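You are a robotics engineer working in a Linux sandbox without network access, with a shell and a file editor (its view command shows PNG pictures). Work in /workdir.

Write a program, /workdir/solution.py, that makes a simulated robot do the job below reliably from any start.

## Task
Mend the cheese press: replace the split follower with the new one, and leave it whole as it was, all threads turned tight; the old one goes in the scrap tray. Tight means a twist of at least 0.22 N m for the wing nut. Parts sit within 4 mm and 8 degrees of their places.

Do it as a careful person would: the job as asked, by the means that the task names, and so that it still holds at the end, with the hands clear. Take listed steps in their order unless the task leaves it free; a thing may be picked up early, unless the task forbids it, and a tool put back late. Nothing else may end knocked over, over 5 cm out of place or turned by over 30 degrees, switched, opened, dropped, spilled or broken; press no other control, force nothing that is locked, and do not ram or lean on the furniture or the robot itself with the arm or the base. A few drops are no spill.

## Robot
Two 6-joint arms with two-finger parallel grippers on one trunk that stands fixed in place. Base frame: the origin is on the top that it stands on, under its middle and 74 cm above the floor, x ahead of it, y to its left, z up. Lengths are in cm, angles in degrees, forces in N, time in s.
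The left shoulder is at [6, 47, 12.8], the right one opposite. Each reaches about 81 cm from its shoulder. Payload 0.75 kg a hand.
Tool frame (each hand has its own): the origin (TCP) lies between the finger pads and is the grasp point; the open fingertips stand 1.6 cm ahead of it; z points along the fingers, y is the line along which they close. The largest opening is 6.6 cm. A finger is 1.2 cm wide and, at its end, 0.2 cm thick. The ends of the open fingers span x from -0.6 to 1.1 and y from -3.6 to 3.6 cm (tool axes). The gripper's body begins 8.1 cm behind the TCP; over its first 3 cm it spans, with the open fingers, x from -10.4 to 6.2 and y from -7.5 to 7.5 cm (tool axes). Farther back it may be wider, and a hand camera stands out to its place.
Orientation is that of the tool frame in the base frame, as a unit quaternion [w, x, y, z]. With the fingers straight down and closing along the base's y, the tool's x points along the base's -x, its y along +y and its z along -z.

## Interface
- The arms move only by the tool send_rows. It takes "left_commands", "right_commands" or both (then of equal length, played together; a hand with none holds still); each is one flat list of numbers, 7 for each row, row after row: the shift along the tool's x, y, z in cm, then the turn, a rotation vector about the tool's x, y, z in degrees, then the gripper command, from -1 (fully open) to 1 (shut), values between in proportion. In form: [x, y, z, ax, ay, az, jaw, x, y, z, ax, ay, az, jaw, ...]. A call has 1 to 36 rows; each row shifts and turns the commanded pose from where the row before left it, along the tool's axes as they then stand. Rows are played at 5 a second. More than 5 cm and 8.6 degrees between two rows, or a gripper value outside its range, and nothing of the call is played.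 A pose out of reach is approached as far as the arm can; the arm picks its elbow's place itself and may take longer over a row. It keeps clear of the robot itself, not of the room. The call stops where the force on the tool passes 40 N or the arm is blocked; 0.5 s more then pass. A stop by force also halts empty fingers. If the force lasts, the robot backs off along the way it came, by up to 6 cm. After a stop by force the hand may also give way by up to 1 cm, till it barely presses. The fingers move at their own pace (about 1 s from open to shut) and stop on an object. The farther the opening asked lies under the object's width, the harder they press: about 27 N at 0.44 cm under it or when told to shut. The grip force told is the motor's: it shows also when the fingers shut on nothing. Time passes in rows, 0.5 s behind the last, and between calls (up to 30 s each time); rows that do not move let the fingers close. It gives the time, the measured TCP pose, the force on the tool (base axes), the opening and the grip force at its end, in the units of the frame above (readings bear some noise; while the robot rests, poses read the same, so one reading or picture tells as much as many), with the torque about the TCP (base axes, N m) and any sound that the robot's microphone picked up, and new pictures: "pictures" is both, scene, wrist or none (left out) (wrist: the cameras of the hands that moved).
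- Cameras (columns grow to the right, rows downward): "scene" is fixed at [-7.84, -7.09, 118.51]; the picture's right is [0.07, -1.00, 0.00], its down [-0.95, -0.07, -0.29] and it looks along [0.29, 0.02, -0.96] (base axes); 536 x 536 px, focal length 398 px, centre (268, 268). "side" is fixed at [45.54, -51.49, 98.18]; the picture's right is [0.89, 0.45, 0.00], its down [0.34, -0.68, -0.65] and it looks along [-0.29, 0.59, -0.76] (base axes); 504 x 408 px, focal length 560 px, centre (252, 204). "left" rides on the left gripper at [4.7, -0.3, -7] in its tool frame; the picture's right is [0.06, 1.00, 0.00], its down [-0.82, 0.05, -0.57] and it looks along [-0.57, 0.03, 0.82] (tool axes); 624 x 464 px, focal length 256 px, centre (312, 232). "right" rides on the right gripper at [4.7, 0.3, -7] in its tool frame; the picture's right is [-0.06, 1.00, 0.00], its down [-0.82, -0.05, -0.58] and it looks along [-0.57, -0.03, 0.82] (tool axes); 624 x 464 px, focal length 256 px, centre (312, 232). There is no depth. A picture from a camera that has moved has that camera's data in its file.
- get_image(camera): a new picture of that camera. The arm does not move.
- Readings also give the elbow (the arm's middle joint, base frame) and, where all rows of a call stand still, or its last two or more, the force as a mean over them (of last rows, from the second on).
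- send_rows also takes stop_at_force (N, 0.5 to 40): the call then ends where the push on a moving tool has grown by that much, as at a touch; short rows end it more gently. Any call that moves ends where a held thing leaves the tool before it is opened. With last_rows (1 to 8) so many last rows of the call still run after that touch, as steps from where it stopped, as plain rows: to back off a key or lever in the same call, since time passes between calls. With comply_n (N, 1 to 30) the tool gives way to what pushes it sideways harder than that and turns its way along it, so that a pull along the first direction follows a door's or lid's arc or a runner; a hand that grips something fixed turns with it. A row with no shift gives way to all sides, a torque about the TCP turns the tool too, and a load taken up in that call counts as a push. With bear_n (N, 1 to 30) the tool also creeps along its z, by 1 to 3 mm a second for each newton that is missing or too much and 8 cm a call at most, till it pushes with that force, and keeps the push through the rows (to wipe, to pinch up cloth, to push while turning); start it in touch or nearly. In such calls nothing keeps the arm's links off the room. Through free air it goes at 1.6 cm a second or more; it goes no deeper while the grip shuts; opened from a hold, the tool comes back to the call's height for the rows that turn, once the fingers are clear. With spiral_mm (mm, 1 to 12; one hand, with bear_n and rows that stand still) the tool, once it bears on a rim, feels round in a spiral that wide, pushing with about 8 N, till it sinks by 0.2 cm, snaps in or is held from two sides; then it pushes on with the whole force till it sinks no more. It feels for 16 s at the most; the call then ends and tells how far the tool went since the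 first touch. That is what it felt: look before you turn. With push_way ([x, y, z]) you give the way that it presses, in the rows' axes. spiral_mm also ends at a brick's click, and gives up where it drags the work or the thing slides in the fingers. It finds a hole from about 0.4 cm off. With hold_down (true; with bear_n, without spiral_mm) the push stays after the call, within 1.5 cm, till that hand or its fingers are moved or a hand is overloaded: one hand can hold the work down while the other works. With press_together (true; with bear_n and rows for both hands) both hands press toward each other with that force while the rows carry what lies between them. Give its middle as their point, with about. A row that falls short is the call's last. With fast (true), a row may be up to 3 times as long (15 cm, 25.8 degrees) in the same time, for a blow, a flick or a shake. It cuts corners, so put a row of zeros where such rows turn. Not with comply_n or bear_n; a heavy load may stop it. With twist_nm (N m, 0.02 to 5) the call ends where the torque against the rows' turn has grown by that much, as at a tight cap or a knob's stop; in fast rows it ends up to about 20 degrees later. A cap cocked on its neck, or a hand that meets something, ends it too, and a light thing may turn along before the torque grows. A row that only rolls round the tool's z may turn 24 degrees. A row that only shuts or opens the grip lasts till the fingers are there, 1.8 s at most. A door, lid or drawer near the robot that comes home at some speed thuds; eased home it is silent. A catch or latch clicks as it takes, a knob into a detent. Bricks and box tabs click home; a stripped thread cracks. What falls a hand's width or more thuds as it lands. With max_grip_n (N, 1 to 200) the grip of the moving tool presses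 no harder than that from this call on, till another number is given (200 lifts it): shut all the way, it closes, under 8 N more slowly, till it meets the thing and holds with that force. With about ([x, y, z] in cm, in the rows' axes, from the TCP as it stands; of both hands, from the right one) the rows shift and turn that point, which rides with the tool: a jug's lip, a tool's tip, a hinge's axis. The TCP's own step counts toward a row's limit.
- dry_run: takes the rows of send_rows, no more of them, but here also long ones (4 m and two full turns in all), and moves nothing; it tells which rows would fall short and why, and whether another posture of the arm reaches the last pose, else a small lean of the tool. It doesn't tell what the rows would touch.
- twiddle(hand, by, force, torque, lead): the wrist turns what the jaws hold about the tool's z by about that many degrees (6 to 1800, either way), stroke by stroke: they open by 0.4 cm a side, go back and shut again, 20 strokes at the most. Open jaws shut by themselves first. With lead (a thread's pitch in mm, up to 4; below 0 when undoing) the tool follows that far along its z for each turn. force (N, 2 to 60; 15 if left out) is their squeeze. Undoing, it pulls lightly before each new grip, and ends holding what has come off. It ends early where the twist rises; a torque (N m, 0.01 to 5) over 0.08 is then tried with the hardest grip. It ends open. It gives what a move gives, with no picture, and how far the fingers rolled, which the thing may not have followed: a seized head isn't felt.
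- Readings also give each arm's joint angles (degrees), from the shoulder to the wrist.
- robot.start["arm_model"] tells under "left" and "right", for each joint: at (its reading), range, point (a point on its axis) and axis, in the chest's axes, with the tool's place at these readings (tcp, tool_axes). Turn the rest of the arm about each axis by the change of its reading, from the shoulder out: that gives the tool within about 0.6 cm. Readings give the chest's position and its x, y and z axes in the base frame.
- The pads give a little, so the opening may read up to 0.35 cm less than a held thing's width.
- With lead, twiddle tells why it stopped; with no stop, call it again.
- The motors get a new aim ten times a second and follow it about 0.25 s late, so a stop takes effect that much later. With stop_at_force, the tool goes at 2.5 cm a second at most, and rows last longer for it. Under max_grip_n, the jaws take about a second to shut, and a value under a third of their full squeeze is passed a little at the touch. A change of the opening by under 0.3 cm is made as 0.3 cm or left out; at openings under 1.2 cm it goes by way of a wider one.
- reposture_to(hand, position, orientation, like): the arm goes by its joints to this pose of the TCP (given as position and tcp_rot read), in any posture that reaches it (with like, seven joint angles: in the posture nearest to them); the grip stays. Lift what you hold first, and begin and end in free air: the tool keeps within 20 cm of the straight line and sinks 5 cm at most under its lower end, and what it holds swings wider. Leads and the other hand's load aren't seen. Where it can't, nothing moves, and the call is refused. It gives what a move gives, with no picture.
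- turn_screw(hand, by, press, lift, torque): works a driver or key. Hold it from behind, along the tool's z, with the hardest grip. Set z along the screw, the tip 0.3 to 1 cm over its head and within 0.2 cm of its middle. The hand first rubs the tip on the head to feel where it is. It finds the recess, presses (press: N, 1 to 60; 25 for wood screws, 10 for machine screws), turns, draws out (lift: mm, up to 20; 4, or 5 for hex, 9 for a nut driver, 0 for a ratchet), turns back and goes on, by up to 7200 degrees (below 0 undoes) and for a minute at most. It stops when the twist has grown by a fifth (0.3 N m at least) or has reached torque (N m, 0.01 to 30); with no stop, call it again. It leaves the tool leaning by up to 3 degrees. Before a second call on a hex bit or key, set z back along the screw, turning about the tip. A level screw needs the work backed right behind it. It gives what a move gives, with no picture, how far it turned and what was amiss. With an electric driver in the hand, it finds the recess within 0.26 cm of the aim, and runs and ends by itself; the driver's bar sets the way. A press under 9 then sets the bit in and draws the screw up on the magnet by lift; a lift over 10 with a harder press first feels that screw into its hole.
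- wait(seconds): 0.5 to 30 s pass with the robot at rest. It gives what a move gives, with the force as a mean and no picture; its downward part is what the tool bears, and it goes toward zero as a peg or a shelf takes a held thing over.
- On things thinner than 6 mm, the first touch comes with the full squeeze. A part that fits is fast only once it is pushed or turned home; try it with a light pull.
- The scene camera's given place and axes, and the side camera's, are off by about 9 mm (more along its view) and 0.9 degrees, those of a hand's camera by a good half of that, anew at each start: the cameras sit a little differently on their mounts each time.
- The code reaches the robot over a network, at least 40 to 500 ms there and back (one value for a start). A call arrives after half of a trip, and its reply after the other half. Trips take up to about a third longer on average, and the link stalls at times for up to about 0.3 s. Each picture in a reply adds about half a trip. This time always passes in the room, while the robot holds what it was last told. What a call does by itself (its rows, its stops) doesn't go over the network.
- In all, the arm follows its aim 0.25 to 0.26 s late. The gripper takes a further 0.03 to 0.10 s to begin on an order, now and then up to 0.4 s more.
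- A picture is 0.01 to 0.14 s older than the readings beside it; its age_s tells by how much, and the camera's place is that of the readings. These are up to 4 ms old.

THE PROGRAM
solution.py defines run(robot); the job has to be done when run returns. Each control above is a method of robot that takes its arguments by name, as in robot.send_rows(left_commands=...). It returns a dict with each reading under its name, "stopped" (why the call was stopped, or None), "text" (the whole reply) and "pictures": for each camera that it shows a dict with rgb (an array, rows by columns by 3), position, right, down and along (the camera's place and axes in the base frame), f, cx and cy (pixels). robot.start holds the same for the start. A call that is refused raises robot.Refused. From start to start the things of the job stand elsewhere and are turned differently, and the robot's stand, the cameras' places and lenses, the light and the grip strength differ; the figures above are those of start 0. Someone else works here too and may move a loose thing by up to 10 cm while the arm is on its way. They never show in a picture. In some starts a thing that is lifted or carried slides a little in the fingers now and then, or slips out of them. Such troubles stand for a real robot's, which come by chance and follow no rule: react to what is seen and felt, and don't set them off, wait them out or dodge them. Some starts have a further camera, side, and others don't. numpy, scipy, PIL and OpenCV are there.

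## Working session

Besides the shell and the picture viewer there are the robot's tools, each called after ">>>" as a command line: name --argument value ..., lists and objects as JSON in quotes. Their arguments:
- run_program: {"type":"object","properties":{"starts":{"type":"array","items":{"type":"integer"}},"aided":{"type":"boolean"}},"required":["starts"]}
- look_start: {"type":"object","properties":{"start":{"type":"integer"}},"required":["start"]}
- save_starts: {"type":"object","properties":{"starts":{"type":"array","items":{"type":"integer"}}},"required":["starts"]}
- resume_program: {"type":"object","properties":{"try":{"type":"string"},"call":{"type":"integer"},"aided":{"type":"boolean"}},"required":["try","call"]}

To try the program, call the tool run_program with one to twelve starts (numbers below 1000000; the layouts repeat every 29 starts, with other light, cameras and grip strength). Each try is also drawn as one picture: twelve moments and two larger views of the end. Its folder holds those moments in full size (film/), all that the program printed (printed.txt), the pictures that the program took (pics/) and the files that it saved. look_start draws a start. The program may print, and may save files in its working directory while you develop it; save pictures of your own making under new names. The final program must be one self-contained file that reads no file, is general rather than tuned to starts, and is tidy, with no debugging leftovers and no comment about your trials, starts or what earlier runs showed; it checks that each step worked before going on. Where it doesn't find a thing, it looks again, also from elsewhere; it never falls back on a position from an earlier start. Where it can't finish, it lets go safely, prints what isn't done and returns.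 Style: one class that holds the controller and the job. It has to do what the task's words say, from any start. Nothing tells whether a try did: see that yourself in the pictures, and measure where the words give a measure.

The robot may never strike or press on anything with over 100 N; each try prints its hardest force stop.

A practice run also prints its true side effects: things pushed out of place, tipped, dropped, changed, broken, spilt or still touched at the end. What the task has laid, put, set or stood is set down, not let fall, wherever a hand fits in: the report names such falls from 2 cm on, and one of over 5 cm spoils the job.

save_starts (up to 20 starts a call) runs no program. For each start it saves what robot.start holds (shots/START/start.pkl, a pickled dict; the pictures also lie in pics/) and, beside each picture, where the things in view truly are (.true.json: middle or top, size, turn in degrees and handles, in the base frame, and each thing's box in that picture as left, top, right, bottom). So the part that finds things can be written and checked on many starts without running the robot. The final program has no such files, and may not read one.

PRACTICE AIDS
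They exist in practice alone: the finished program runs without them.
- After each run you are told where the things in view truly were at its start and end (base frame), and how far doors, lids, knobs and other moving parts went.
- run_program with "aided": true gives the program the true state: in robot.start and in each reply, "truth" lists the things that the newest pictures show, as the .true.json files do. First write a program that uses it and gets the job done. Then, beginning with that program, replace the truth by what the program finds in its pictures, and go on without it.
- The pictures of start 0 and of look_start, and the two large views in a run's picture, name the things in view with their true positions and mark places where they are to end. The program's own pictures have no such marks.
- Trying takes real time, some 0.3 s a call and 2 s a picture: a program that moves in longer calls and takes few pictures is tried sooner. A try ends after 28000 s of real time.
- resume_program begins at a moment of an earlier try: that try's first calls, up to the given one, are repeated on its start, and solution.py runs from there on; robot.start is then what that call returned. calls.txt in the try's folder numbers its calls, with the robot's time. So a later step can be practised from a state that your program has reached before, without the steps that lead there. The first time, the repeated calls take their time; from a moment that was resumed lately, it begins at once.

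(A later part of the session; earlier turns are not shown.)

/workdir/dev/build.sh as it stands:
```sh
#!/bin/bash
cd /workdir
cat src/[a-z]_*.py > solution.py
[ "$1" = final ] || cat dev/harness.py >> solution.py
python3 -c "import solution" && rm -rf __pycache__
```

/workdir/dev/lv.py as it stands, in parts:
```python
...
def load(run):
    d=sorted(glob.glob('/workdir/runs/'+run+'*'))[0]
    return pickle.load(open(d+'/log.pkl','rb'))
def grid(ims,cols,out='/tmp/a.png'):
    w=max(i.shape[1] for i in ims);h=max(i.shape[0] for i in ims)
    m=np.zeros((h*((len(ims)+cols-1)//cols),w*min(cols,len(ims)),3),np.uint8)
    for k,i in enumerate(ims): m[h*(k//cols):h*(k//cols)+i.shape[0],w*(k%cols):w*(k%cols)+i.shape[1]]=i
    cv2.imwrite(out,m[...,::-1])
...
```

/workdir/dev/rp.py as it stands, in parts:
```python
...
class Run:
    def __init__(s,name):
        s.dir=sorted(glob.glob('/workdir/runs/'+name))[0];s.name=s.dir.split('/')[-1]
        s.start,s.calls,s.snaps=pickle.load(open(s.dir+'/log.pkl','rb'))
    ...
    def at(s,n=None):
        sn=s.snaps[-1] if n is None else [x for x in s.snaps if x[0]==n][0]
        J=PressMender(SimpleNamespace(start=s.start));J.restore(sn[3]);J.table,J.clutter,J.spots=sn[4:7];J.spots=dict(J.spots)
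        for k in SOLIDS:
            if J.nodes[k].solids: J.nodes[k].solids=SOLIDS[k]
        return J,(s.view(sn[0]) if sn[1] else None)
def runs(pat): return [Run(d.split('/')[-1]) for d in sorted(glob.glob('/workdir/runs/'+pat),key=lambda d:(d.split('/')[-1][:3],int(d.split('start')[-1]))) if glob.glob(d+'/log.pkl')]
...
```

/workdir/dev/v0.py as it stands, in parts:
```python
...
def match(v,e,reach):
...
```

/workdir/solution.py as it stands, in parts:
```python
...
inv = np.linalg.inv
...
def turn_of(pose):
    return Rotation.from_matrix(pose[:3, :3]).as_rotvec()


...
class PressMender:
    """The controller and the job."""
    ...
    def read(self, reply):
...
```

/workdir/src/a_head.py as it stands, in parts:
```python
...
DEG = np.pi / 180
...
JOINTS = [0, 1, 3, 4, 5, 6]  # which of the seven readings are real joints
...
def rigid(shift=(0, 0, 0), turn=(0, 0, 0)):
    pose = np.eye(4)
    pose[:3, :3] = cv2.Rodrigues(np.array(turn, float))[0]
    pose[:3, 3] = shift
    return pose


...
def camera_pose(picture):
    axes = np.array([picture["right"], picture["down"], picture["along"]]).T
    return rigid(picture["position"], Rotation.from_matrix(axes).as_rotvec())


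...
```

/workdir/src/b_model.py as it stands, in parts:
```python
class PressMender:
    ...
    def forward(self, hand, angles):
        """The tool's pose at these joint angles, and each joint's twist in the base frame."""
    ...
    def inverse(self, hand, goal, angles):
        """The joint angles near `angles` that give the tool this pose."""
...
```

```bash
cd /workdir/dev && cat > t9.py <<'EOF'
from rp import *
D=[]
for R in runs('008*'):
    J,_=R.at();prev=R.start;rows_=[]
    def st(o,h):
        w,x,y,z=o[h+'_tcp_rot'];P=rigid(o[h+'_position'],Rotation.from_quat([x,y,z,w]).as_rotvec())
        q=J.inverse(h,P,np.array(o[h+'_joint angles'])[JOINTS]*DEG);tw=J.forward(h,q)[1]
        F=np.array(o[h+'_wrist_force']);T=np.array(o[h+'_ft_torque'])+np.cross(P[:3,3]/100,F)
        return P,q,tw[:3].T@F/100+tw[3:].T@T
    for i,(name,kw,o,wh) in enumerate(R.calls,1):
        if name!='send_rows': continue
        h='left' if 'left_commands' in kw else 'right'
        P0,q0,t0=st(prev,h);P1,q1,t1=st(o,h);P=P0;q=q0;qs=[q0]
        for r in np.array(kw[h+'_commands']).reshape(-1,7): P=P@rigid(r[:3],r[3:6]*DEG);q=J.inverse(h,P,q);qs.append(q)
        D.append(dict(run=R.name,i=i,h=h,wh=wh,dc=(q-q0)/DEG,last=(qs[-1]-qs[-2])/DEG,dq=(q1-q0)/DEG,t0=t0,t1=t1,stop=o['stopped'],n=len(qs)-1,q=q1/DEG,p=P1[:3,3]));prev=o
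pickle.dump(D,open('/tmp/D.pkl','wb'))
EOF
python3 t9.py; cat > plot.py <<'EOF'
import cv2,numpy as np
COL=[(220,0,0),(0,150,0),(0,0,220),(200,150,0),(160,0,160),(0,160,160),(90,90,90)]
def scatter(x,y,c=None,xr=None,yr=None,txt='',W=300,H=260):
    im=np.full((H,W,3),255,np.uint8);x=np.array(x,float);y=np.array(y,float)
    xr=xr or (np.percentile(x,.5),np.percentile(x,99.5));yr=yr or (np.percentile(y,.5),np.percentile(y,99.5))
    f=lambda x,y:(int((x-xr[0])/(xr[1]-xr[0])*(W-1)),int((yr[1]-y)/(yr[1]-yr[0])*(H-1)))
    cv2.line(im,f(xr[0],0),f(xr[1],0),(200,200,200));cv2.line(im,f(0,yr[0]),f(0,yr[1]),(200,200,200))
    for k in range(len(x)): cv2.circle(im,f(x[k],y[k]),1,COL[0 if c is None else c[k]%7],-1)
    cv2.putText(im,f'{txt} x[{xr[0]:.2f},{xr[1]:.2f}] y[{yr[0]:.2f},{yr[1]:.2f}]',(2,11),0,.38,(0,0,0));cv2.rectangle(im,(0,0),(W-1,H-1),(0,0,0));return im
EOF
python3 - <<'EOF'
import pickle,numpy as np
from plot import *;from lv import grid
D=[d for d in pickle.load(open('/tmp/D.pkl','rb')) if 'settle' in d['wh'] and not d['stop']]
g=lambda k:np.array([d[k] for d in D]);names=sorted({d['run']+d['h'] for d in D});c=[names.index(d['run']+d['h']) for d in D];print(names)
ims=[scatter((g('dc')-g('dq'))[:,j],(g('t1')-g('t0'))[:,j],c,txt=f'j{j} dtau/dlag') for j in range(6)]
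ims+=[scatter(g('dq')[:,j],g('t1')[:,j],c,xr=(-1.5,1.5),txt=f'j{j} tau/dq') for j in range(6)]
ims+=[scatter(g('dc')[:,j],g('dq')[:,j],c,xr=(-2,2),yr=(-2,2),txt=f'j{j} dq/dc') for j in range(6)]
grid(ims,6)
for j in range(6):
    x=(g('dc')-g('dq'))[:,j];y=(g('t1')-g('t0'))[:,j];k=x@y/(x@x);print(j,'K',k,'resid deg',np.std(y/k-x))
EOF
```

```text
['008_start0left', '008_start13left', '008_start13right', '008_start22left', '008_start22right', '008_start2left', '008_start2right', '008_start5right']
0 K -0.7506037801897159 resid deg 0.3962408526944522
1 K -0.6248557333009712 resid deg 2.3792399307925725
2 K -5.323119902342057 resid deg 0.3475016080161224
3 K -0.4063490028879661 resid deg 0.548144439304589
4 K 0.26166913369017086 resid deg 7.293191384562874
5 K -0.06066500356356128 resid deg 0.7751581968264782
```

View /tmp/a.png

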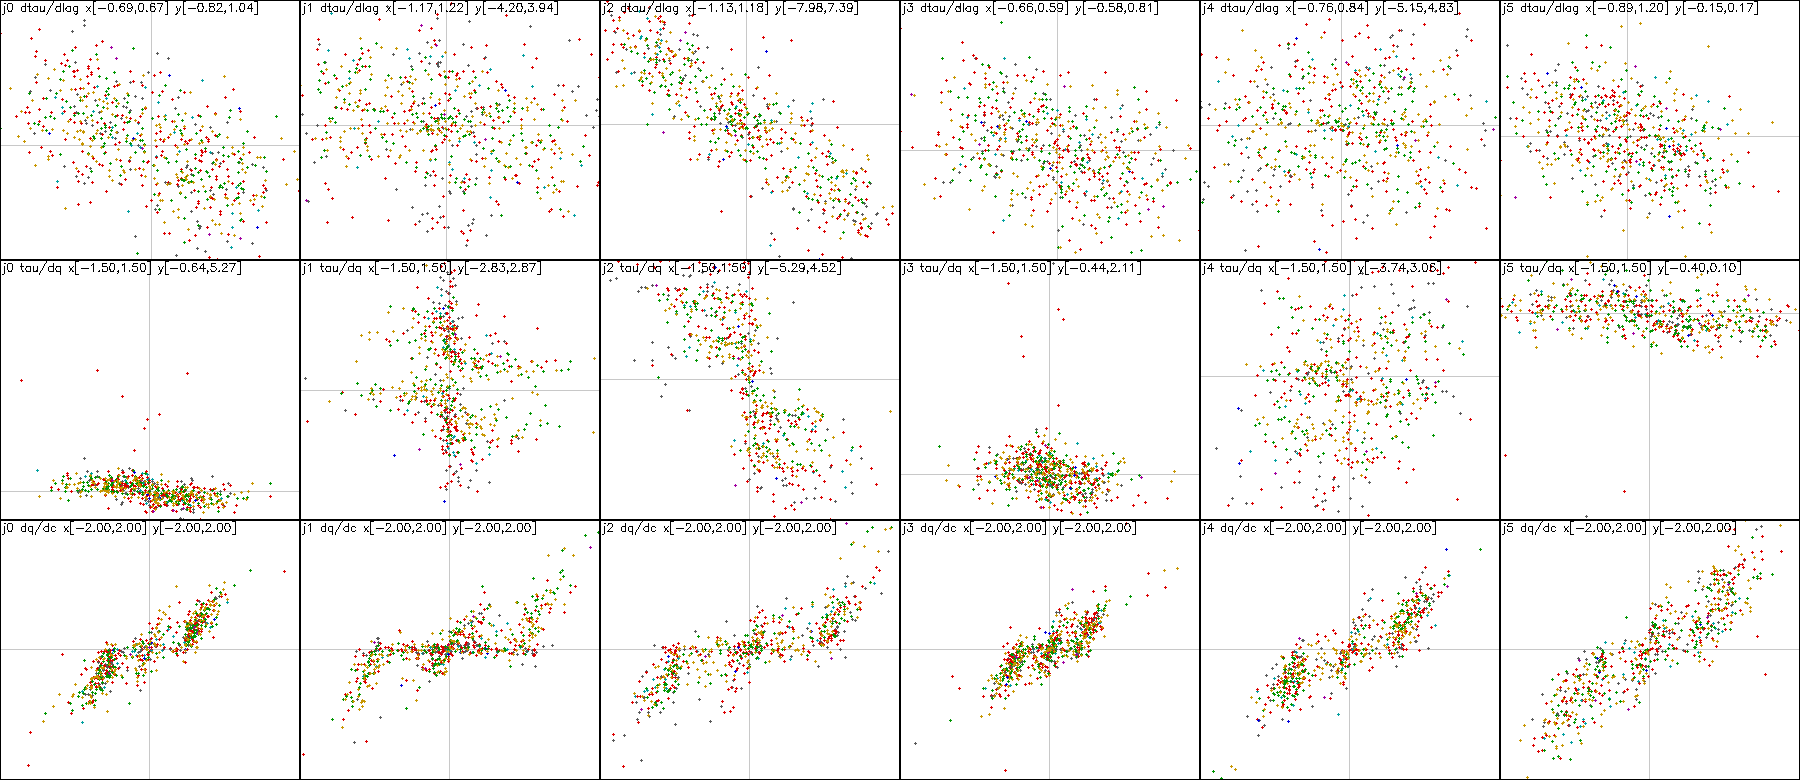

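```bash
cd /workdir/dev && python3 - <<'EOF'
import pickle,numpy as np
from plot import *;from lv import grid
np.set_printoptions(precision=2,suppress=True,linewidth=200)
A=pickle.load(open('/tmp/D.pkl','rb'))
free=lambda d:('settle' in d['wh'] or 'travel' in d['wh'] or d['wh'].endswith('straddle/move')) and not d['stop']
P=[(a,b) for a,b in zip(A,A[1:]) if a['run']==b['run'] and a['h']==b['h'] and free(a) and free(b)]
names=sorted({d['run']+d['h'] for d in A})
ims=[];im2=[]
for j in range(6):
    Q=[(a,b) for a,b in P if abs(a['last'][j])>.2 and abs(a['dq'][j])>.15 and np.sign(a['last'][j])==np.sign(a['dq'][j]) and b['n']==1]
    s=np.array([np.sign(a['dq'][j]) for a,b in Q]);x=np.array([b['dc'][j] for a,b in Q])*s;y=np.array([b['dq'][j] for a,b in Q])*s;c=np.array([names.index(b['run']+b['h']) for a,b in Q])
    ims.append(scatter(x,y,c,xr=(-2,1),yr=(-1.3,1.3),txt=f'j{j}',W=600,H=520))
    print(j,[round(float(np.median((y-x)[(c==k)&(y<-.15)])/2),2) for k in range(len(names)) if ((c==k)&(y<-.15)).sum()>3])
grid(ims,3)
EOF
grep -E "FIT" ../runs/008_start0/printed.txt | sed -n '10,18p' | sed 's/| bar.*| base/| base/; s/| block.*| first/| first/; s/| mould.*//' | cut -c1-300
```

```text
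0 [0.15, 0.12, 0.16, 0.18, 0.14, 0.13]
1 [0.39, 0.33, 0.34]
2 [0.34, 0.36, 0.37, 0.38, 0.34, 0.38]
3 [0.07, 0.08, 0.09, 0.12, 0.1, 0.14]
4 [0.2, 0.15, -0.03, 0.21, 0.17, 0.17]
5 [0.11, 0.15, 0.17, 0.25, 0.24, 0.15]
  FIT 19 unscrew/straddle/look {'bar': 0.87, 'base': 0.72, 'block': 0.93, 'first ': 0.83, 'left': 0.98, 'mould': 0.86, 'new fo': 0.88, 'pan': 0.38, 'split ': 0.87}  | base [ 0.31 -0.15 -0.05] y1.2 | first nut [0.24 0.03 0.02] y1.4 
  FIT 21 unscrew/straddle/look {'bar': 0.79, 'base': 0.81, 'block': 0.77, 'first ': 0.6, 'left': 0.94, 'mould': 0.89, 'new fo': 0.8, 'pan': 0.56, 'second': 0.41, 'split ': 0.61, 'tray': 0.28}  | base [ 0.35 -0.14 -0.05] y1.3 | first nut [0.27 0.06 0.02] y1.4 
  FIT 23 unscrew/straddle/look {'bar': 0.71, 'base': 0.84, 'block': 0.79, 'first ': 0.54, 'left': 0.98, 'mould': 0.78, 'new fo': 0.76, 'pan': 0.55, 'second': 0.43, 'split ': 0.59, 'tray': 0.21}  | base [ 0.35 -0.13 -0.05] y1.2 | first nut [0.29 0.05 0.02] y1.5 
  FIT 33 unscrew/look {'bar': 0.77, 'base': 0.86, 'block': 0.79, 'first ': 0.33, 'left': 0.97, 'mould': 0.74, 'new fo': 0.85, 'pan': 0.61, 'second': 0.73, 'split ': 0.52, 'tray': 0.35}  | base [ 0.37 -0.12 -0.05] y1.1 | first nut [ 0.31  0.04 -0.02] y14.7 
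  FIT 61 unscrew/look {'bar': 0.73, 'base': 0.86, 'block': 0.63, 'first ': 0.25, 'left': 0.96, 'mould': 0.71, 'new fo': 0.7, 'pan': 0.51, 'second': 0.78, 'split ': 0.57, 'tray': 0.46}  | base [ 0.36 -0.21 -0.05] y1.0 | first nut [ 0.32 -0.11  0.03] y14.9 
  FIT 85 unscrew/look {'bar': 0.76, 'base': 0.88, 'block': 0.72, 'first ': 0.37, 'left': 0.96, 'mould': 0.71, 'new fo': 0.71, 'pan': 0.56, 'second': 0.59, 'split ': 0.54, 'tray': 0.41}  | base [ 0.36 -0.2  -0.05] y1.1 | first nut [ 0.21  0.01 -0.02] y12.7 
  FIT 110 unscrew/look {'bar': 0.73, 'base': 0.88, 'block': 0.67, 'first ': 0.29, 'left': 0.95, 'mould': 0.79, 'new fo': 0.73, 'pan': 0.56, 'second': 0.56, 'split ': 0.57, 'tray': 0.55}  | base [ 0.35 -0.21 -0.05] y0.7 | first nut [ 0.25 -0.   -0.03] y16.9 
  FIT 115 unscrew/look {'bar': 0.78, 'base': 0.75, 'block': 0.92, 'first ': 0.7, 'left': 0.97, 'mould': 0.85, 'new fo': 0.87, 'pan': 0.44, 'split ': 0.97}  | base [ 0.39 -0.15 -0.05] y0.7 | first nut [ 0.29 -0.03 -0.03] y1.6 
  FIT 118 bring/take/look {'bar': 0.69, 'base': 0.91, 'block': 0.82, 'first ': 0.79, 'left': 0.97, 'mould': 0.85, 'new fo': 0.86, 'pan': 0.57, 'split ': 0.88, 'tray': 0.37}  | base [ 0.37 -0.15 -0.05] y0.8 | first nut [ 0.25 -0.03 -0.03] y1.4 
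```

View /tmp/a.png

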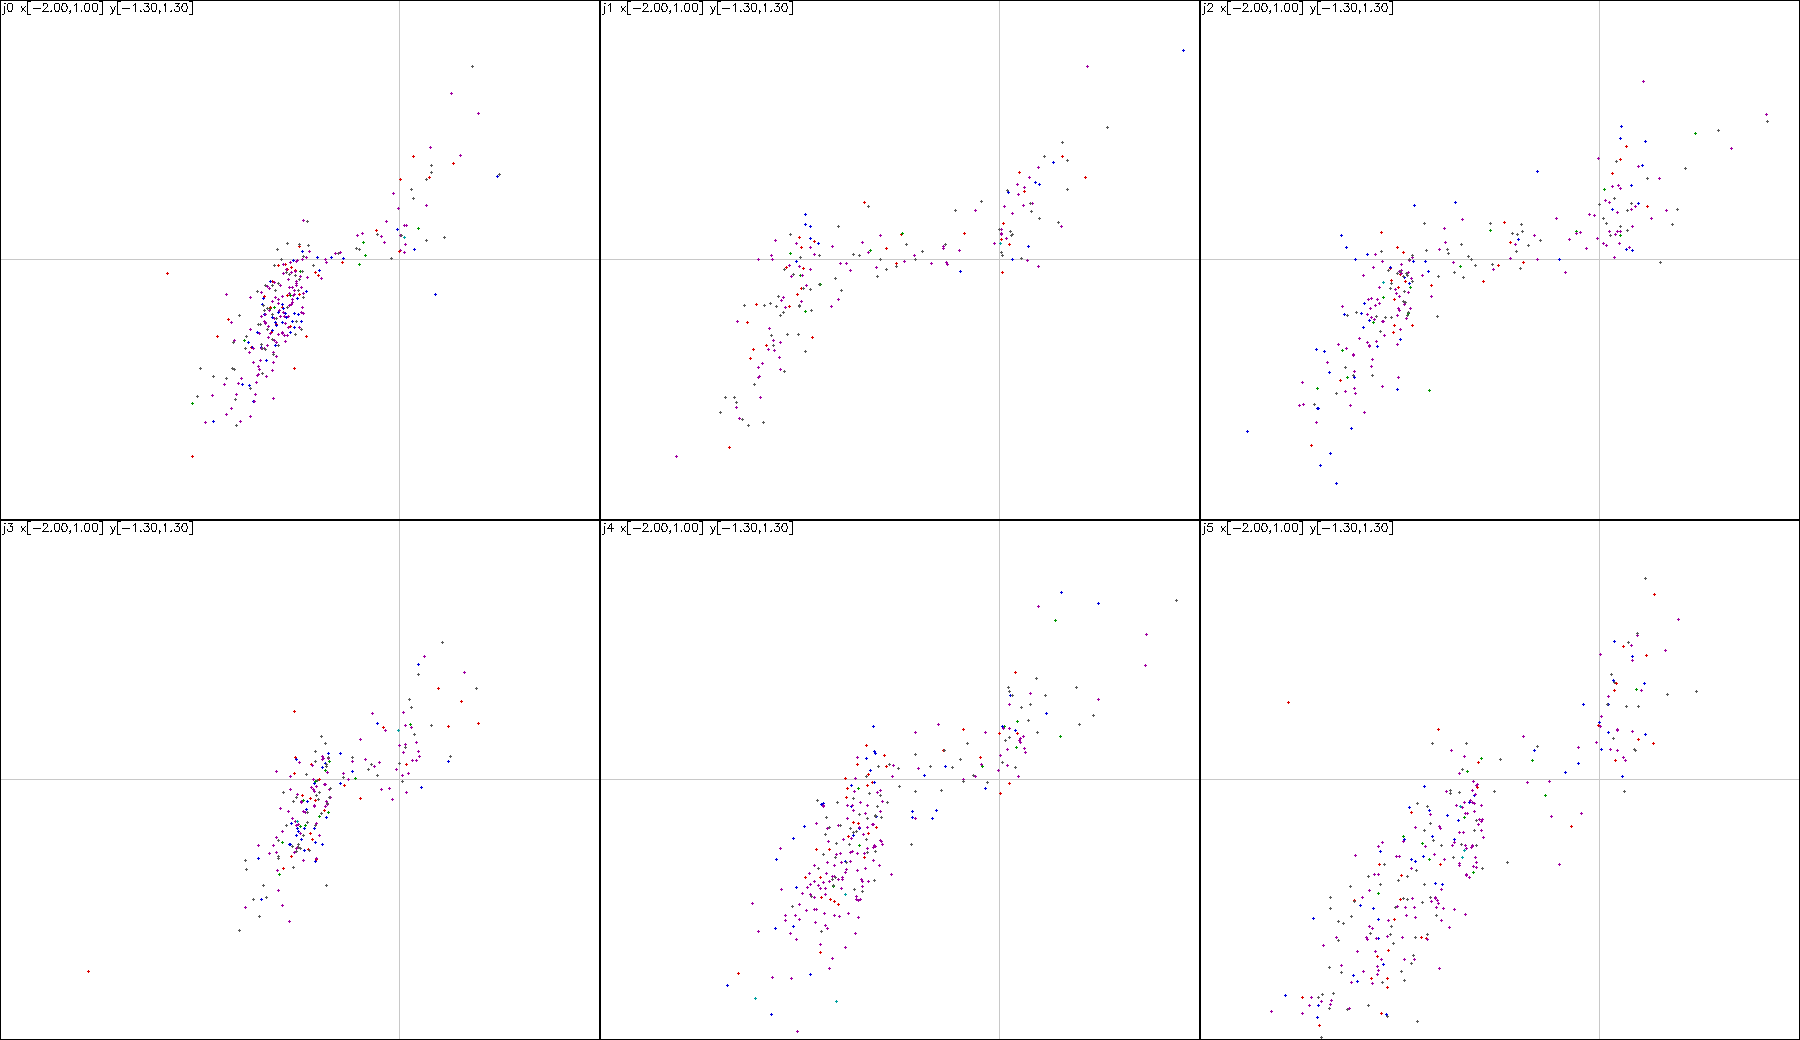

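```bash
cd /workdir/dev && cat > x1.py <<'EOF'

def mend(self):
    h='left';arm=self.arms[h];R=self.robot.r
    def q(): return arm.angles/DEG
    def jmove(seq):
        c=self.forward(h,self.c)[0];mv=[]
        for d in seq:
            self.c=self.c+np.array(d)*DEG;s=inv(c)@self.forward(h,self.c)[0];c=c@s;mv.append([*s[:3,3],*(turn_of(s)/DEG),-1])
        o=self.read(R.send_rows(left_commands=np.ravel(mv).tolist()));return o
    def show(t): print('X',t,(q()-self.c/DEG),arm.force)
    self.c=arm.angles.copy()
    jmove([[2,.5,1,0,-1.5,1]]*8);show('big')
    for i in range(3): self.read(R.wait(seconds=.5));show('wait')
    for i in range(4): jmove([np.zeros(6)]);show('zero')
    jmove([np.zeros(6)]*10);show('zero10')
    for i in range(8): jmove([np.ones(6)*.2]);show('+.2')
    for i in range(8): jmove([np.ones(6)*-.2]);show('-.2')
    for i in range(4): jmove([np.ones(6)*1.5*(-1)**i]);show('1.5')
    for i in range(4): jmove([np.ones(6)*.3*(-1)**i]*5);show('5x.3')
    for i in range(4):
        a=np.array([0,1,-.8,.65,-.5,.4,-.3,.2,-.1,0])
        jmove([np.ones(6)*.7*(-1)**i]+[d*np.array([.5,1,-1,.4,.6,.6]) for d in np.diff(a)]);show('dither')
    for i in range(4): jmove([np.array([0,0,0,0,0,3])]);show('roll')
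PressMender.mend=mend
EOF
./build.sh; cat x1.py >> ../solution.py
```

```text
(no output)
```

>>> run_program --starts '[0,13]' --aided true

```text
start 0: the program ran to its end; ended at 46 s after 41 calls; force stops 0; side effects: none; picture: runs/009_start0/film.png
truly, at the start (base frame, cm): press base middle [10.6, 21.1, 9.3], turned 28.0 degrees; whey pan middle [10.6, 21.1, 3.8], turned 28.0 degrees; cheese mould middle [10.6, 21.1, 7.4], turned 28.0 degrees; new follower middle [25.0, -5.3, 1.6], turned -116.0 degrees; pusher block middle [10.6, 21.1, 12.7], turned 28.0 degrees; press bar middle [10.6, 21.1, 16.1], turned 28.0 degrees; wing nut middle [1.8, 16.3, 18.2], turned 28.0 degrees; wing nut middle [19.4, 25.8, 18.2], turned 28.0 degrees; split follower middle [10.6, 21.1, 10.5], turned 28.0 degrees; scrap top [4.0, -18.0, 0.4], turned 90.0 degrees
truly, at the end (base frame, cm): press base middle [10.6, 21.1, 9.3], turned 28.0 degrees; whey pan middle [10.6, 21.1, 3.8], turned 28.0 degrees; cheese mould middle [10.6, 21.1, 7.4], turned 28.0 degrees; new follower middle [25.0, -5.3, 1.6], turned -116.0 degrees; pusher block middle [10.6, 21.1, 12.7], turned 28.0 degrees; press bar middle [10.6, 21.1, 16.1], turned 28.0 degrees; wing nut middle [1.8, 16.3, 18.2], turned 28.0 degrees; wing nut middle [19.4, 25.8, 18.2], turned 28.0 degrees; split follower middle [10.6, 21.1, 10.5], turned 28.0 degrees; scrap top [4.0, -18.0, 0.4], turned 90.0 degrees

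start 13: the program ran to its end; ended at 46 s after 41 calls; force stops 0; side effects: none; picture: runs/009_start13/film.png
truly, at the start (base frame, cm): press base middle [10.7, 22.0, 9.3], turned 148.0 degrees; whey pan middle [10.7, 22.0, 3.8], turned 148.0 degrees; cheese mould middle [10.7, 22.0, 7.4], turned 148.0 degrees; new follower middle [16.8, -3.5, 1.6], turned -32.0 degrees; pusher block middle [10.7, 22.0, 12.7], turned 148.0 degrees; press bar middle [10.7, 22.0, 16.1], turned 148.0 degrees; wing nut middle [19.2, 16.6, 18.2], turned 148.0 degrees; wing nut middle [2.2, 27.3, 18.2], turned 148.0 degrees; split follower middle [10.7, 22.0, 10.5], turned 148.0 degrees; scrap top [9.0, -23.0, 0.4], turned 90.0 degrees
truly, at the end (base frame, cm): press base middle [10.7, 22.0, 9.3], turned 148.0 degrees; whey pan middle [10.7, 22.0, 3.8], turned 148.0 degrees; cheese mould middle [10.7, 22.0, 7.4], turned 148.0 degrees; new follower middle [16.8, -3.5, 1.6], turned -32.0 degrees; pusher block middle [10.7, 22.0, 12.7], turned 148.0 degrees; press bar middle [10.7, 22.0, 16.1], turned 148.0 degrees; wing nut middle [19.2, 16.6, 18.2], turned 148.0 degrees; wing nut middle [2.2, 27.3, 18.2], turned 148.0 degrees; split follower middle [10.7, 22.0, 10.5], turned 148.0 degrees; scrap top [9.0, -23.0, 0.4], turned 90.0 degrees
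```

```bash
cd /workdir && paste <(grep '^X' runs/009_start0/printed.txt) <(grep '^X' runs/009_start13/printed.txt | sed 's/^[^[]*//; s/\].*/]/')
```

```text
X big [-0.01 -0.33 -0.13 -0.15 -0.06  0.11] [0.9 0.5 5.4]	[ 0.02 -0.32 -0.21 -0.14  0.13  0.45]
X wait [-0.01 -0.31 -0.06 -0.15 -0.14  0.1 ] [1.7 0.8 5.5]	[ 0.03 -0.31 -0.12 -0.14  0.03  0.46]
X wait [-0.   -0.26 -0.07 -0.14 -0.08  0.11] [0.1 0.7 5.5]	[ 0.01 -0.27 -0.16 -0.14  0.03  0.44]
X wait [-0.   -0.26 -0.03 -0.14 -0.12  0.11] [0.4 0.  4.5]	[-0.02 -0.2  -0.2  -0.1   0.12  0.41]
X zero [ 0.02 -0.27  0.01 -0.14 -0.14  0.14] [-0.1  0.2  3.6]	[-0.02 -0.21 -0.16 -0.1   0.08  0.41]
X zero [ 0.02 -0.28  0.05 -0.14 -0.18  0.14] [-0.2  0.2  3.6]	[-0.01 -0.23 -0.12 -0.1   0.06  0.42]
X zero [-0.03 -0.23  0.02 -0.14 -0.19  0.09] [-0.1  0.3  3.8]	[-0.01 -0.23 -0.1  -0.1   0.04  0.42]
X zero [-0.04 -0.16 -0.04 -0.12 -0.09  0.08] [-0.3  0.9  3.2]	[ 0.08 -0.18 -0.11 -0.21  0.04  0.5 ]
X zero10 [-0.04 -0.16  0.02 -0.12 -0.15  0.08] [-1.1  0.5  2.7]	[ 0.08 -0.18 -0.05 -0.21 -0.02  0.5 ]
X +.2 [ 0.07 -0.31 -0.02 -0.41 -0.43  0.18] [ 0.8 -0.3  2.1]	[ 0.08 -0.19 -0.25 -0.32 -0.19 -0.07]
X +.2 [ 0.   -0.26 -0.21 -0.52 -0.32  0.12] [0.  0.3 2.8]	[-0.19 -0.31 -0.24 -0.15 -0.34 -0.31]
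X +.2 [-0.09 -0.28 -0.39 -0.29 -0.21  0.06] [ 1.9 -0.3  2.9]	[-0.04 -0.17 -0.23 -0.38 -0.22 -0.17]
X +.2 [ 0.06 -0.36 -0.01 -0.46 -0.29  0.31] [2.7 0.1 5. ]	[-0.09 -0.06 -0.34 -0.24  0.04 -0.3 ]
X +.2 [ 0.11 -0.11 -0.07 -0.63 -0.27  0.48] [-2.3  0.9 -0.3]	[-0.16 -0.17 -0.36 -0.16 -0.05 -0.35]
X +.2 [-0.02 -0.16 -0.21 -0.39 -0.18  0.14] [-0.2  0.7  1.5]	[-0.14 -0.07 -0.21 -0.23  0.04 -0.33]
X +.2 [-0.06 -0.3  -0.27 -0.52 -0.25  0.22] [1.3 0.3 3.3]	[-0.12 -0.26 -0.1  -0.18 -0.21 -0.17]
X +.2 [ 0.08 -0.48 -0.2  -0.61 -0.29  0.37] [1.1 0.6 2.3]	[-0.07 -0.2  -0.23 -0.36 -0.13 -0.12]
X -.2 [ 0.27  0.01 -0.11 -0.32  0.3   0.46] [0.3 0.4 1.1]	[ 0.09  0.07  0.1  -0.22  0.03  0.02]
X -.2 [ 0.16  0.21  0.1  -0.07  0.25  0.23] [ 1.1 -0.8  0.4]	[-0.06  0.31  0.19  0.06  0.26  0.  ]
X -.2 [ 0.06  0.3   0.41  0.14 -0.02  0.24] [-0.7  0.  -2.6]	[0.07 0.54 0.28 0.12 0.22 0.12]
X -.2 [ 0.22  0.53  0.47 -0.16  0.14  0.27] [-1.8 -0.2 -5.2]	[ 0.24  0.49  0.45 -0.08 -0.01  0.27]
X -.2 [ 0.2   0.69  0.48 -0.03  0.23  0.24] [ 3.  -0.4 -3.1]	[0.28 0.62 0.16 0.   0.18 0.19]
X -.2 [ 0.24  0.81  0.65 -0.03  0.1   0.26] [ 0.  -0.7 -4.7]	[ 0.27  0.56  0.33  0.01 -0.11  0.04]
X -.2 [ 0.29  0.64  0.8  -0.08 -0.04  0.19] [ 1.3 -0.5 -4.4]	[ 0.2   0.77  0.17  0.11  0.22 -0.03]
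X -.2 [ 0.41  0.91  0.47 -0.05  0.29  0.3 ] [ 1.1 -0.9 -5.5]	[0.15 0.61 0.43 0.06 0.08 0.01]
X 1.5 [ 0.11 -0.21 -0.43 -0.33 -0.18  0.07] [0.6 0.4 4.2]	[-0.11  0.09 -0.5  -0.27  0.16 -0.16]
X 1.5 [ 0.62  0.73  0.48 -0.13  0.6   0.5 ] [ 2.  -0.6 -4.4]	[ 0.35  0.8   0.27 -0.21  0.28  0.19]
X 1.5 [ 0.18 -0.56 -0.12 -0.45 -0.23  0.25] [1.3 0.6 3.4]	[-0.03 -0.06 -0.52 -0.38 -0.    0.02]
X 1.5 [ 0.33  0.62  0.69 -0.05  0.37  0.21] [ 1.3 -0.8 -4.2]	[0.32 0.74 0.34 0.08 0.41 0.19]
X 5x.3 [-0.02 -0.31 -0.3  -0.44 -0.19  0.16] [1.8 0.  4.8]	[-0.11 -0.17 -0.37 -0.28 -0.08 -0.05]
X 5x.3 [ 0.35  0.9   0.11 -0.18  0.56  0.12] [ 0.  -0.5 -4.4]	[ 0.22  0.93  0.33 -0.03  0.27  0.08]
X 5x.3 [-0.07 -0.08 -0.58 -0.33 -0.15  0.  ] [1.6 0.4 3. ]	[-0.11 -0.13 -0.32 -0.33 -0.27 -0.17]
X 5x.3 [0.42 1.03 0.29 0.05 0.22 0.19] [ 1.4 -1.6 -3.4]	[ 0.19  0.74  0.42 -0.05 -0.   -0.07]
X dither [ 0.06  0.3  -0.18 -0.28  0.07  0.09] [-3.8  0.1 -3.4]	[ 0.1   0.37 -0.12 -0.01  0.01  0.01]
X dither [ 0.1   0.6  -0.05 -0.25 -0.13 -0.14] [ 9.4 -2.8  3.7]	[-0.03  0.44 -0.03 -0.08  0.03 -0.18]
X dither [ 0.38  0.38 -0.31 -0.39  0.03  0.4 ] [ 6.8 -2.2  5.8]	[ 0.09  0.28 -0.03 -0.16 -0.05 -0.01]
X dither [ 0.23  0.68 -0.24 -0.26 -0.12 -0.02] [ 9.9 -2.7  5.3]	[ 0.03  0.39  0.13 -0.18 -0.04 -0.12]
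X roll [ 0.16  0.75 -0.32 -0.22  0.   -0.43] [ 5.  -1.4 -0.6]	[ 0.09  0.42  0.08 -0.26  0.02 -0.09]
X roll [ 0.11  0.73 -0.31 -0.27  0.16 -0.16] [ 5.5 -1.1  0.4]	[-0.01  0.39  0.11 -0.12 -0.02 -0.3 ]
X roll [ 0.13  0.76 -0.37 -0.24  0.19 -0.4 ] [-0.8 -0.7 -3.3]	[ 0.05  0.45  0.03 -0.2   0.05 -0.15]
X roll [ 0.11  0.73 -0.34 -0.23  0.09 -0.08] [10.8 -2.   6.1]	[ 0.07  0.39  0.07 -0.21 -0.02 -0.05]
```

```bash
cd /workdir/dev && python3 - <<'EOF'
from rp import *
R=Run('008_start13');J,_=R.at();E=[];C=[];prev=None
np.set_printoptions(precision=3)
for i,(name,kw,o,wh) in enumerate(R.calls[:130],1):
    h='left'
    if name=='send_rows':
        w,x,y,z=o[h+'_tcp_rot'];P=rigid(o[h+'_position'],Rotation.from_quat([x,y,z,w]).as_rotvec());qr=np.array(o[h+'_joint angles'])[JOINTS]*DEG
        q=J.inverse(h,P,qr)
        if i>20: E.append((q-qr)/DEG)
    elif h in o['pictures']:
        M=inv(P)@camera_pose(o['pictures'][h]);C.append(np.r_[M[:3,3],turn_of(M)/DEG]);pp=o['pictures'][h]
print(np.mean(E,0),np.std(E,0));print(np.array(C)-np.median(C,0));print(pp)
EOF
```

```text
Traceback (most recent call last):
  File "<stdin>", line 11, in <module>
NameError: name 'P' is not defined
```

```bash
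cd /workdir/dev && python3 - <<'EOF'
from rp import *
R=Run('008_start13');J,_=R.at();E=[];C=[];P=None;C2=[]
np.set_printoptions(precision=3)
for i,(name,kw,o,wh) in enumerate(R.calls[:130],1):
    h='left'
    if name=='send_rows':
        w,x,y,z=o[h+'_tcp_rot'];P=rigid(o[h+'_position'],Rotation.from_quat([x,y,z,w]).as_rotvec());qr=np.array(o[h+'_joint angles'])[JOINTS]*DEG
        q=J.inverse(h,P,qr)
        if i>20: E.append((q-qr)/DEG)
    elif h in o['pictures'] and P is not None:
        for L,Q in ((C,P),(C2,J.forward(h,qr)[0])):
            M=inv(Q)@camera_pose(o['pictures'][h]);L.append(np.r_[M[:3,3],turn_of(M)/DEG]);pp=o['pictures'][h]
print(np.mean(E,0),np.std(E,0));print(np.c_[np.array(C)-np.median(C,0),np.array(C2)-np.median(C2,0)]);print(pp)
EOF
```

```text
[ 0.057  0.019  0.012  0.    -0.037  0.056] [0.062 0.047 0.041 0.058 0.046 0.091]
[[-0.006  0.039 -0.019 -0.054 -0.034  0.007  0.032 -0.046 -0.01  -0.023  0.029  0.028]
 [ 0.001  0.03  -0.008 -0.007 -0.039 -0.187  0.017  0.015 -0.027 -0.048 -0.024 -0.211]
 [-0.036  0.053  0.01  -0.095 -0.119  0.032  0.018  0.023 -0.003 -0.059 -0.025 -0.025]
 [ 0.047  0.052  0.013 -0.019  0.022 -0.06   0.014  0.03   0.008 -0.072  0.036  0.003]
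 [-0.012 -0.001  0.003  0.175 -0.084  0.064 -0.03   0.003  0.023  0.11  -0.072  0.057]
 [-0.001 -0.045  0.027  0.059  0.01  -0.07  -0.024  0.004  0.033 -0.015  0.067  0.097]
 [-0.002 -0.04  -0.019  0.14  -0.01  -0.019 -0.027 -0.038 -0.015  0.077  0.003 -0.017]
 [ 0.022 -0.022  0.     0.007  0.011 -0.013 -0.01  -0.028  0.01   0.085  0.01  -0.032]
 [ 0.005  0.004 -0.     0.139  0.052 -0.036 -0.006 -0.022  0.002  0.067  0.099  0.089]
 [ 0.026 -0.025 -0.009  0.227 -0.066  0.052 -0.    -0.009  0.018  0.081 -0.003 -0.069]
 [ 0.039 -0.009 -0.095 -0.015  0.082 -0.09   0.055 -0.011 -0.085  0.022  0.081  0.052]
 [ 0.017 -0.001 -0.028  0.03  -0.014  0.08   0.024  0.008 -0.05  -0.043 -0.038  0.041]
 [ 0.036 -0.     0.021  0.094  0.034  0.017  0.     0.003  0.04   0.068  0.122 -0.043]
 [ 0.026 -0.002 -0.005  0.045  0.017  0.076  0.01  -0.003 -0.002  0.023  0.164  0.002]
 [-0.034  0.009  0.024 -0.016 -0.14   0.005  0.006  0.03   0.04   0.015 -0.049 -0.042]
 [-0.033  0.     0.002 -0.079  0.024  0.003 -0.007 -0.006 -0.021 -0.057 -0.01   0.001]
 [-0.045  0.026 -0.044 -0.101 -0.041 -0.003 -0.015  0.017 -0.034 -0.023 -0.045 -0.061]
 [-0.003  0.027  0.05  -0.04   0.041 -0.007 -0.004 -0.026  0.017 -0.104 -0.004 -0.001]]
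{'position': array([16.18, 20.92, 29.99]), 'right': array([0.874, 0.487, 0.001]), 'down': array([ 0.401, -0.722,  0.564]), 'along': array([ 0.275, -0.492, -0.826]), 'f': 255.8, 'cx': 312.0, 'cy': 232.0, 'age_s': 0.03}
```

```bash
cd /workdir/dev && python3 - <<'EOF'
from rp import *
import re
out=[]
for n in('0','13'):
    R=Run('009_start'+n);J,_=R.at();q=J.arms['left'].angles;P=J.forward('left',q)[0];o=[]
    for l in open(R.dir+'/printed.txt'):
        if l[0]=='X':
            e=np.array(re.search(r'\[(.*?)\]',l).group(1).split(),float);G=inv(P)@J.forward('left',q+e*DEG)[0];o.append('%-7s'%l.split()[1]+' '.join('%5.2f'%x for x in np.r_[G[:3,3],turn_of(G)/DEG]))
    out.append(o)
for a,b in zip(*out): print(a,'|',b[7:])
EOF
grep -h SETTLED ../runs/008_start22/printed.txt | head -0
```

```text
big    -0.00  0.06 -0.25  0.00 -0.54 -0.14 |  0.03  0.06 -0.26  0.07 -0.42 -0.45
wait   -0.01  0.06 -0.20  0.00 -0.53 -0.12 |  0.02  0.05 -0.21  0.07 -0.42 -0.44
wait   -0.01  0.05 -0.18 -0.02 -0.43 -0.12 |  0.00  0.05 -0.21  0.07 -0.42 -0.44
wait   -0.01  0.05 -0.16 -0.02 -0.43 -0.12 |  0.00  0.05 -0.20  0.05 -0.29 -0.44
zero    0.00  0.04 -0.14 -0.02 -0.42 -0.13 |  0.00  0.05 -0.18  0.05 -0.30 -0.44
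zero    0.00  0.04 -0.13 -0.02 -0.43 -0.13 |  0.01  0.05 -0.17  0.05 -0.30 -0.44
zero   -0.03  0.06 -0.12 -0.02 -0.42 -0.13 |  0.01  0.05 -0.16  0.05 -0.30 -0.44
zero   -0.03  0.06 -0.11 -0.03 -0.31 -0.13 |  0.00  0.04 -0.14 -0.06 -0.32 -0.44
zero10 -0.03  0.06 -0.08 -0.03 -0.31 -0.13 |  0.00  0.04 -0.11 -0.06 -0.32 -0.44
+.2    -0.11  0.08 -0.18 -0.18 -0.85 -0.14 | -0.12  0.02 -0.22  0.02 -0.71  0.12
+.2    -0.16  0.14 -0.26 -0.27 -0.90 -0.16 | -0.17  0.07 -0.28  0.29 -0.85  0.10
+.2    -0.17  0.11 -0.36 -0.03 -0.92 -0.18 | -0.17  0.08 -0.20 -0.04 -0.72  0.09
+.2    -0.06  0.12 -0.21 -0.25 -0.76 -0.29 | -0.13  0.08 -0.21 -0.04 -0.43  0.19
+.2    -0.13  0.13 -0.10 -0.48 -0.61 -0.42 | -0.14  0.08 -0.27  0.14 -0.58  0.17
+.2    -0.13  0.12 -0.20 -0.22 -0.64 -0.19 | -0.10  0.12 -0.14 -0.09 -0.32  0.17
+.2    -0.16  0.18 -0.31 -0.26 -0.93 -0.33 | -0.10  0.09 -0.18  0.11 -0.59  0.03
+.2    -0.10  0.15 -0.37 -0.31 -1.10 -0.34 | -0.14  0.11 -0.22 -0.05 -0.66  0.02
-.2     0.08 -0.02 -0.05 -0.37  0.10 -0.22 |  0.01  0.04  0.09 -0.29  0.07  0.05
-.2     0.09 -0.04  0.17 -0.23  0.52 -0.07 |  0.07  0.04  0.25 -0.31  0.70 -0.05
-.2     0.08 -0.07  0.38 -0.06  0.70 -0.17 |  0.07 -0.05  0.40 -0.39  0.97 -0.04
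-.2     0.10 -0.05  0.54 -0.48  1.04 -0.05 |  0.07 -0.07  0.47 -0.52  0.77 -0.03
-.2     0.11 -0.08  0.63 -0.43  1.33 -0.03 |  0.04 -0.13  0.38 -0.46  0.84  0.09
-.2     0.10 -0.11  0.78 -0.48  1.48 -0.01 |  0.01 -0.15  0.44 -0.37  0.69  0.23
-.2     0.13 -0.11  0.77 -0.48  1.32  0.11 |  0.03 -0.14  0.46 -0.46  1.07  0.24
-.2     0.11 -0.19  0.74 -0.53  1.58  0.12 |  0.07 -0.07  0.52 -0.48  1.01  0.15
1.5    -0.16  0.01 -0.34 -0.09 -0.88  0.01 | -0.17  0.08 -0.22 -0.12 -0.35  0.02
1.5     0.28 -0.24  0.65 -0.66  1.69  0.12 |  0.05 -0.09  0.52 -0.84  1.08  0.15
1.5    -0.01  0.06 -0.38 -0.17 -1.00 -0.11 | -0.20  0.06 -0.30 -0.06 -0.69 -0.09
1.5     0.25 -0.10  0.70 -0.53  1.59  0.13 |  0.16 -0.12  0.53 -0.65  1.34  0.14
5x.3   -0.13  0.14 -0.33 -0.19 -0.89 -0.22 | -0.16  0.09 -0.28  0.05 -0.68 -0.09
5x.3    0.07 -0.12  0.55 -0.63  1.45  0.22 |  0.04 -0.09  0.62 -0.76  1.33  0.14
5x.3   -0.25  0.09 -0.35 -0.09 -0.87 -0.10 | -0.22  0.07 -0.23  0.05 -0.79  0.03
5x.3    0.02 -0.26  0.72 -0.40  1.48  0.24 |  0.01 -0.09  0.57 -0.60  0.99  0.26
dither -0.11  0.03  0.07 -0.32  0.10 -0.05 | -0.08 -0.10  0.12 -0.13  0.22  0.09
dither -0.19 -0.03  0.31 -0.36  0.33  0.23 | -0.11 -0.01  0.20 -0.28  0.35  0.15
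dither -0.14 -0.12  0.05 -0.41 -0.02 -0.05 | -0.08 -0.03  0.12 -0.24  0.10  0.09
dither -0.25 -0.11  0.25 -0.34  0.23  0.23 | -0.08  0.01  0.26 -0.39  0.34  0.14
roll   -0.25 -0.09  0.25 -0.33  0.35  0.58 | -0.08  0.01  0.24 -0.48  0.33  0.16
roll   -0.20 -0.03  0.24 -0.42  0.48  0.25 | -0.08  0.01  0.25 -0.33  0.37  0.28
roll   -0.21 -0.05  0.23 -0.39  0.49  0.51 | -0.09  0.00  0.23 -0.43  0.37  0.19
roll   -0.23 -0.05  0.23 -0.36  0.39  0.18 | -0.08 -0.00  0.22 -0.39  0.29  0.10
```

```bash
cd /workdir && cat > dev/show.sh <<'EOF'
#!/bin/bash
# show.sh run from to [name]
python3 - "$@" <<'PY'
import sys,re,glob
run,a,b=sys.argv[1],int(sys.argv[2]),int(sys.argv[3]);names=sys.argv[4:];n=0
for l in open(glob.glob('/workdir/runs/'+run)[0]+'/printed.txt'):
    l=l.rstrip();m=re.match(r' *(?:FIT )?(\d+) ',l)
    if m: n=int(m.group(1))
    if not a<=n<=b or not l.strip(): continue
    if 'FIT' in l:
        p=l.split(' | ');d=eval(p[0][p[0].index('{'):])
        l=p[0][:p[0].index('{')]+' '.join(f'{k[:5].strip()}:{v*100:.0f}' for k,v in d.items())+' '+' '.join(x for x in p[1:] if x.startswith(tuple(names+['base'])))
    print(re.sub(r' +',' ',l).replace('bring/','').replace('[ ','[').replace(' ]',']'))
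PY
EOF
chmod +x dev/show.sh; grep -n "take/reach/travel" runs/008_start22/printed.txt | cut -d: -f2 | cut -c1-60; grep SETTLED runs/008_start22/printed.txt | tail -3
```

```text
111 t187 bring/take/reach/travel l 6 [18.57 30.11 26.78] F [
223 t369 bring/take/reach/travel l 6 [ 0.68 20.11 26.61] F [
241 t399 bring/take/reach/travel l 27 [ 8.6  25.66 24.13] F 
261 t438 bring/take/reach/travel l 36 [ 9.08 25.31 21.55] F 
281 t469 bring/take/reach/travel l 18 [ 9.25 25.53 19.04] F 
299 t504 bring/take/reach/travel r 24 [26.06 -7.07  9.95] F 
319 t538 bring/take/reach/travel l 26 [19.44  2.9   9.95] F 
348 t574 bring/take/reach/travel l 15 [-9.28 33.62 11.48] F 
377 t616 bring/take/reach/travel l 35 [26.7  47.06  8.86] F 
403 t656 bring/take/reach/travel l 21 [24.05 14.62  8.83] F 
506 t808 bring/take/reach/travel l 15 [27.32 19.58  8.9 ] F 
  SETTLED [ 0.   -0.1  -0.05] [-0.   -0.38 -0.4 ]
  SETTLED [-0.02 -0.    0.07] [0.02 0.13 0.07]
  SETTLED [-0.07 -0.03  0.01] [-0.02 -0.02 -0.29]
```

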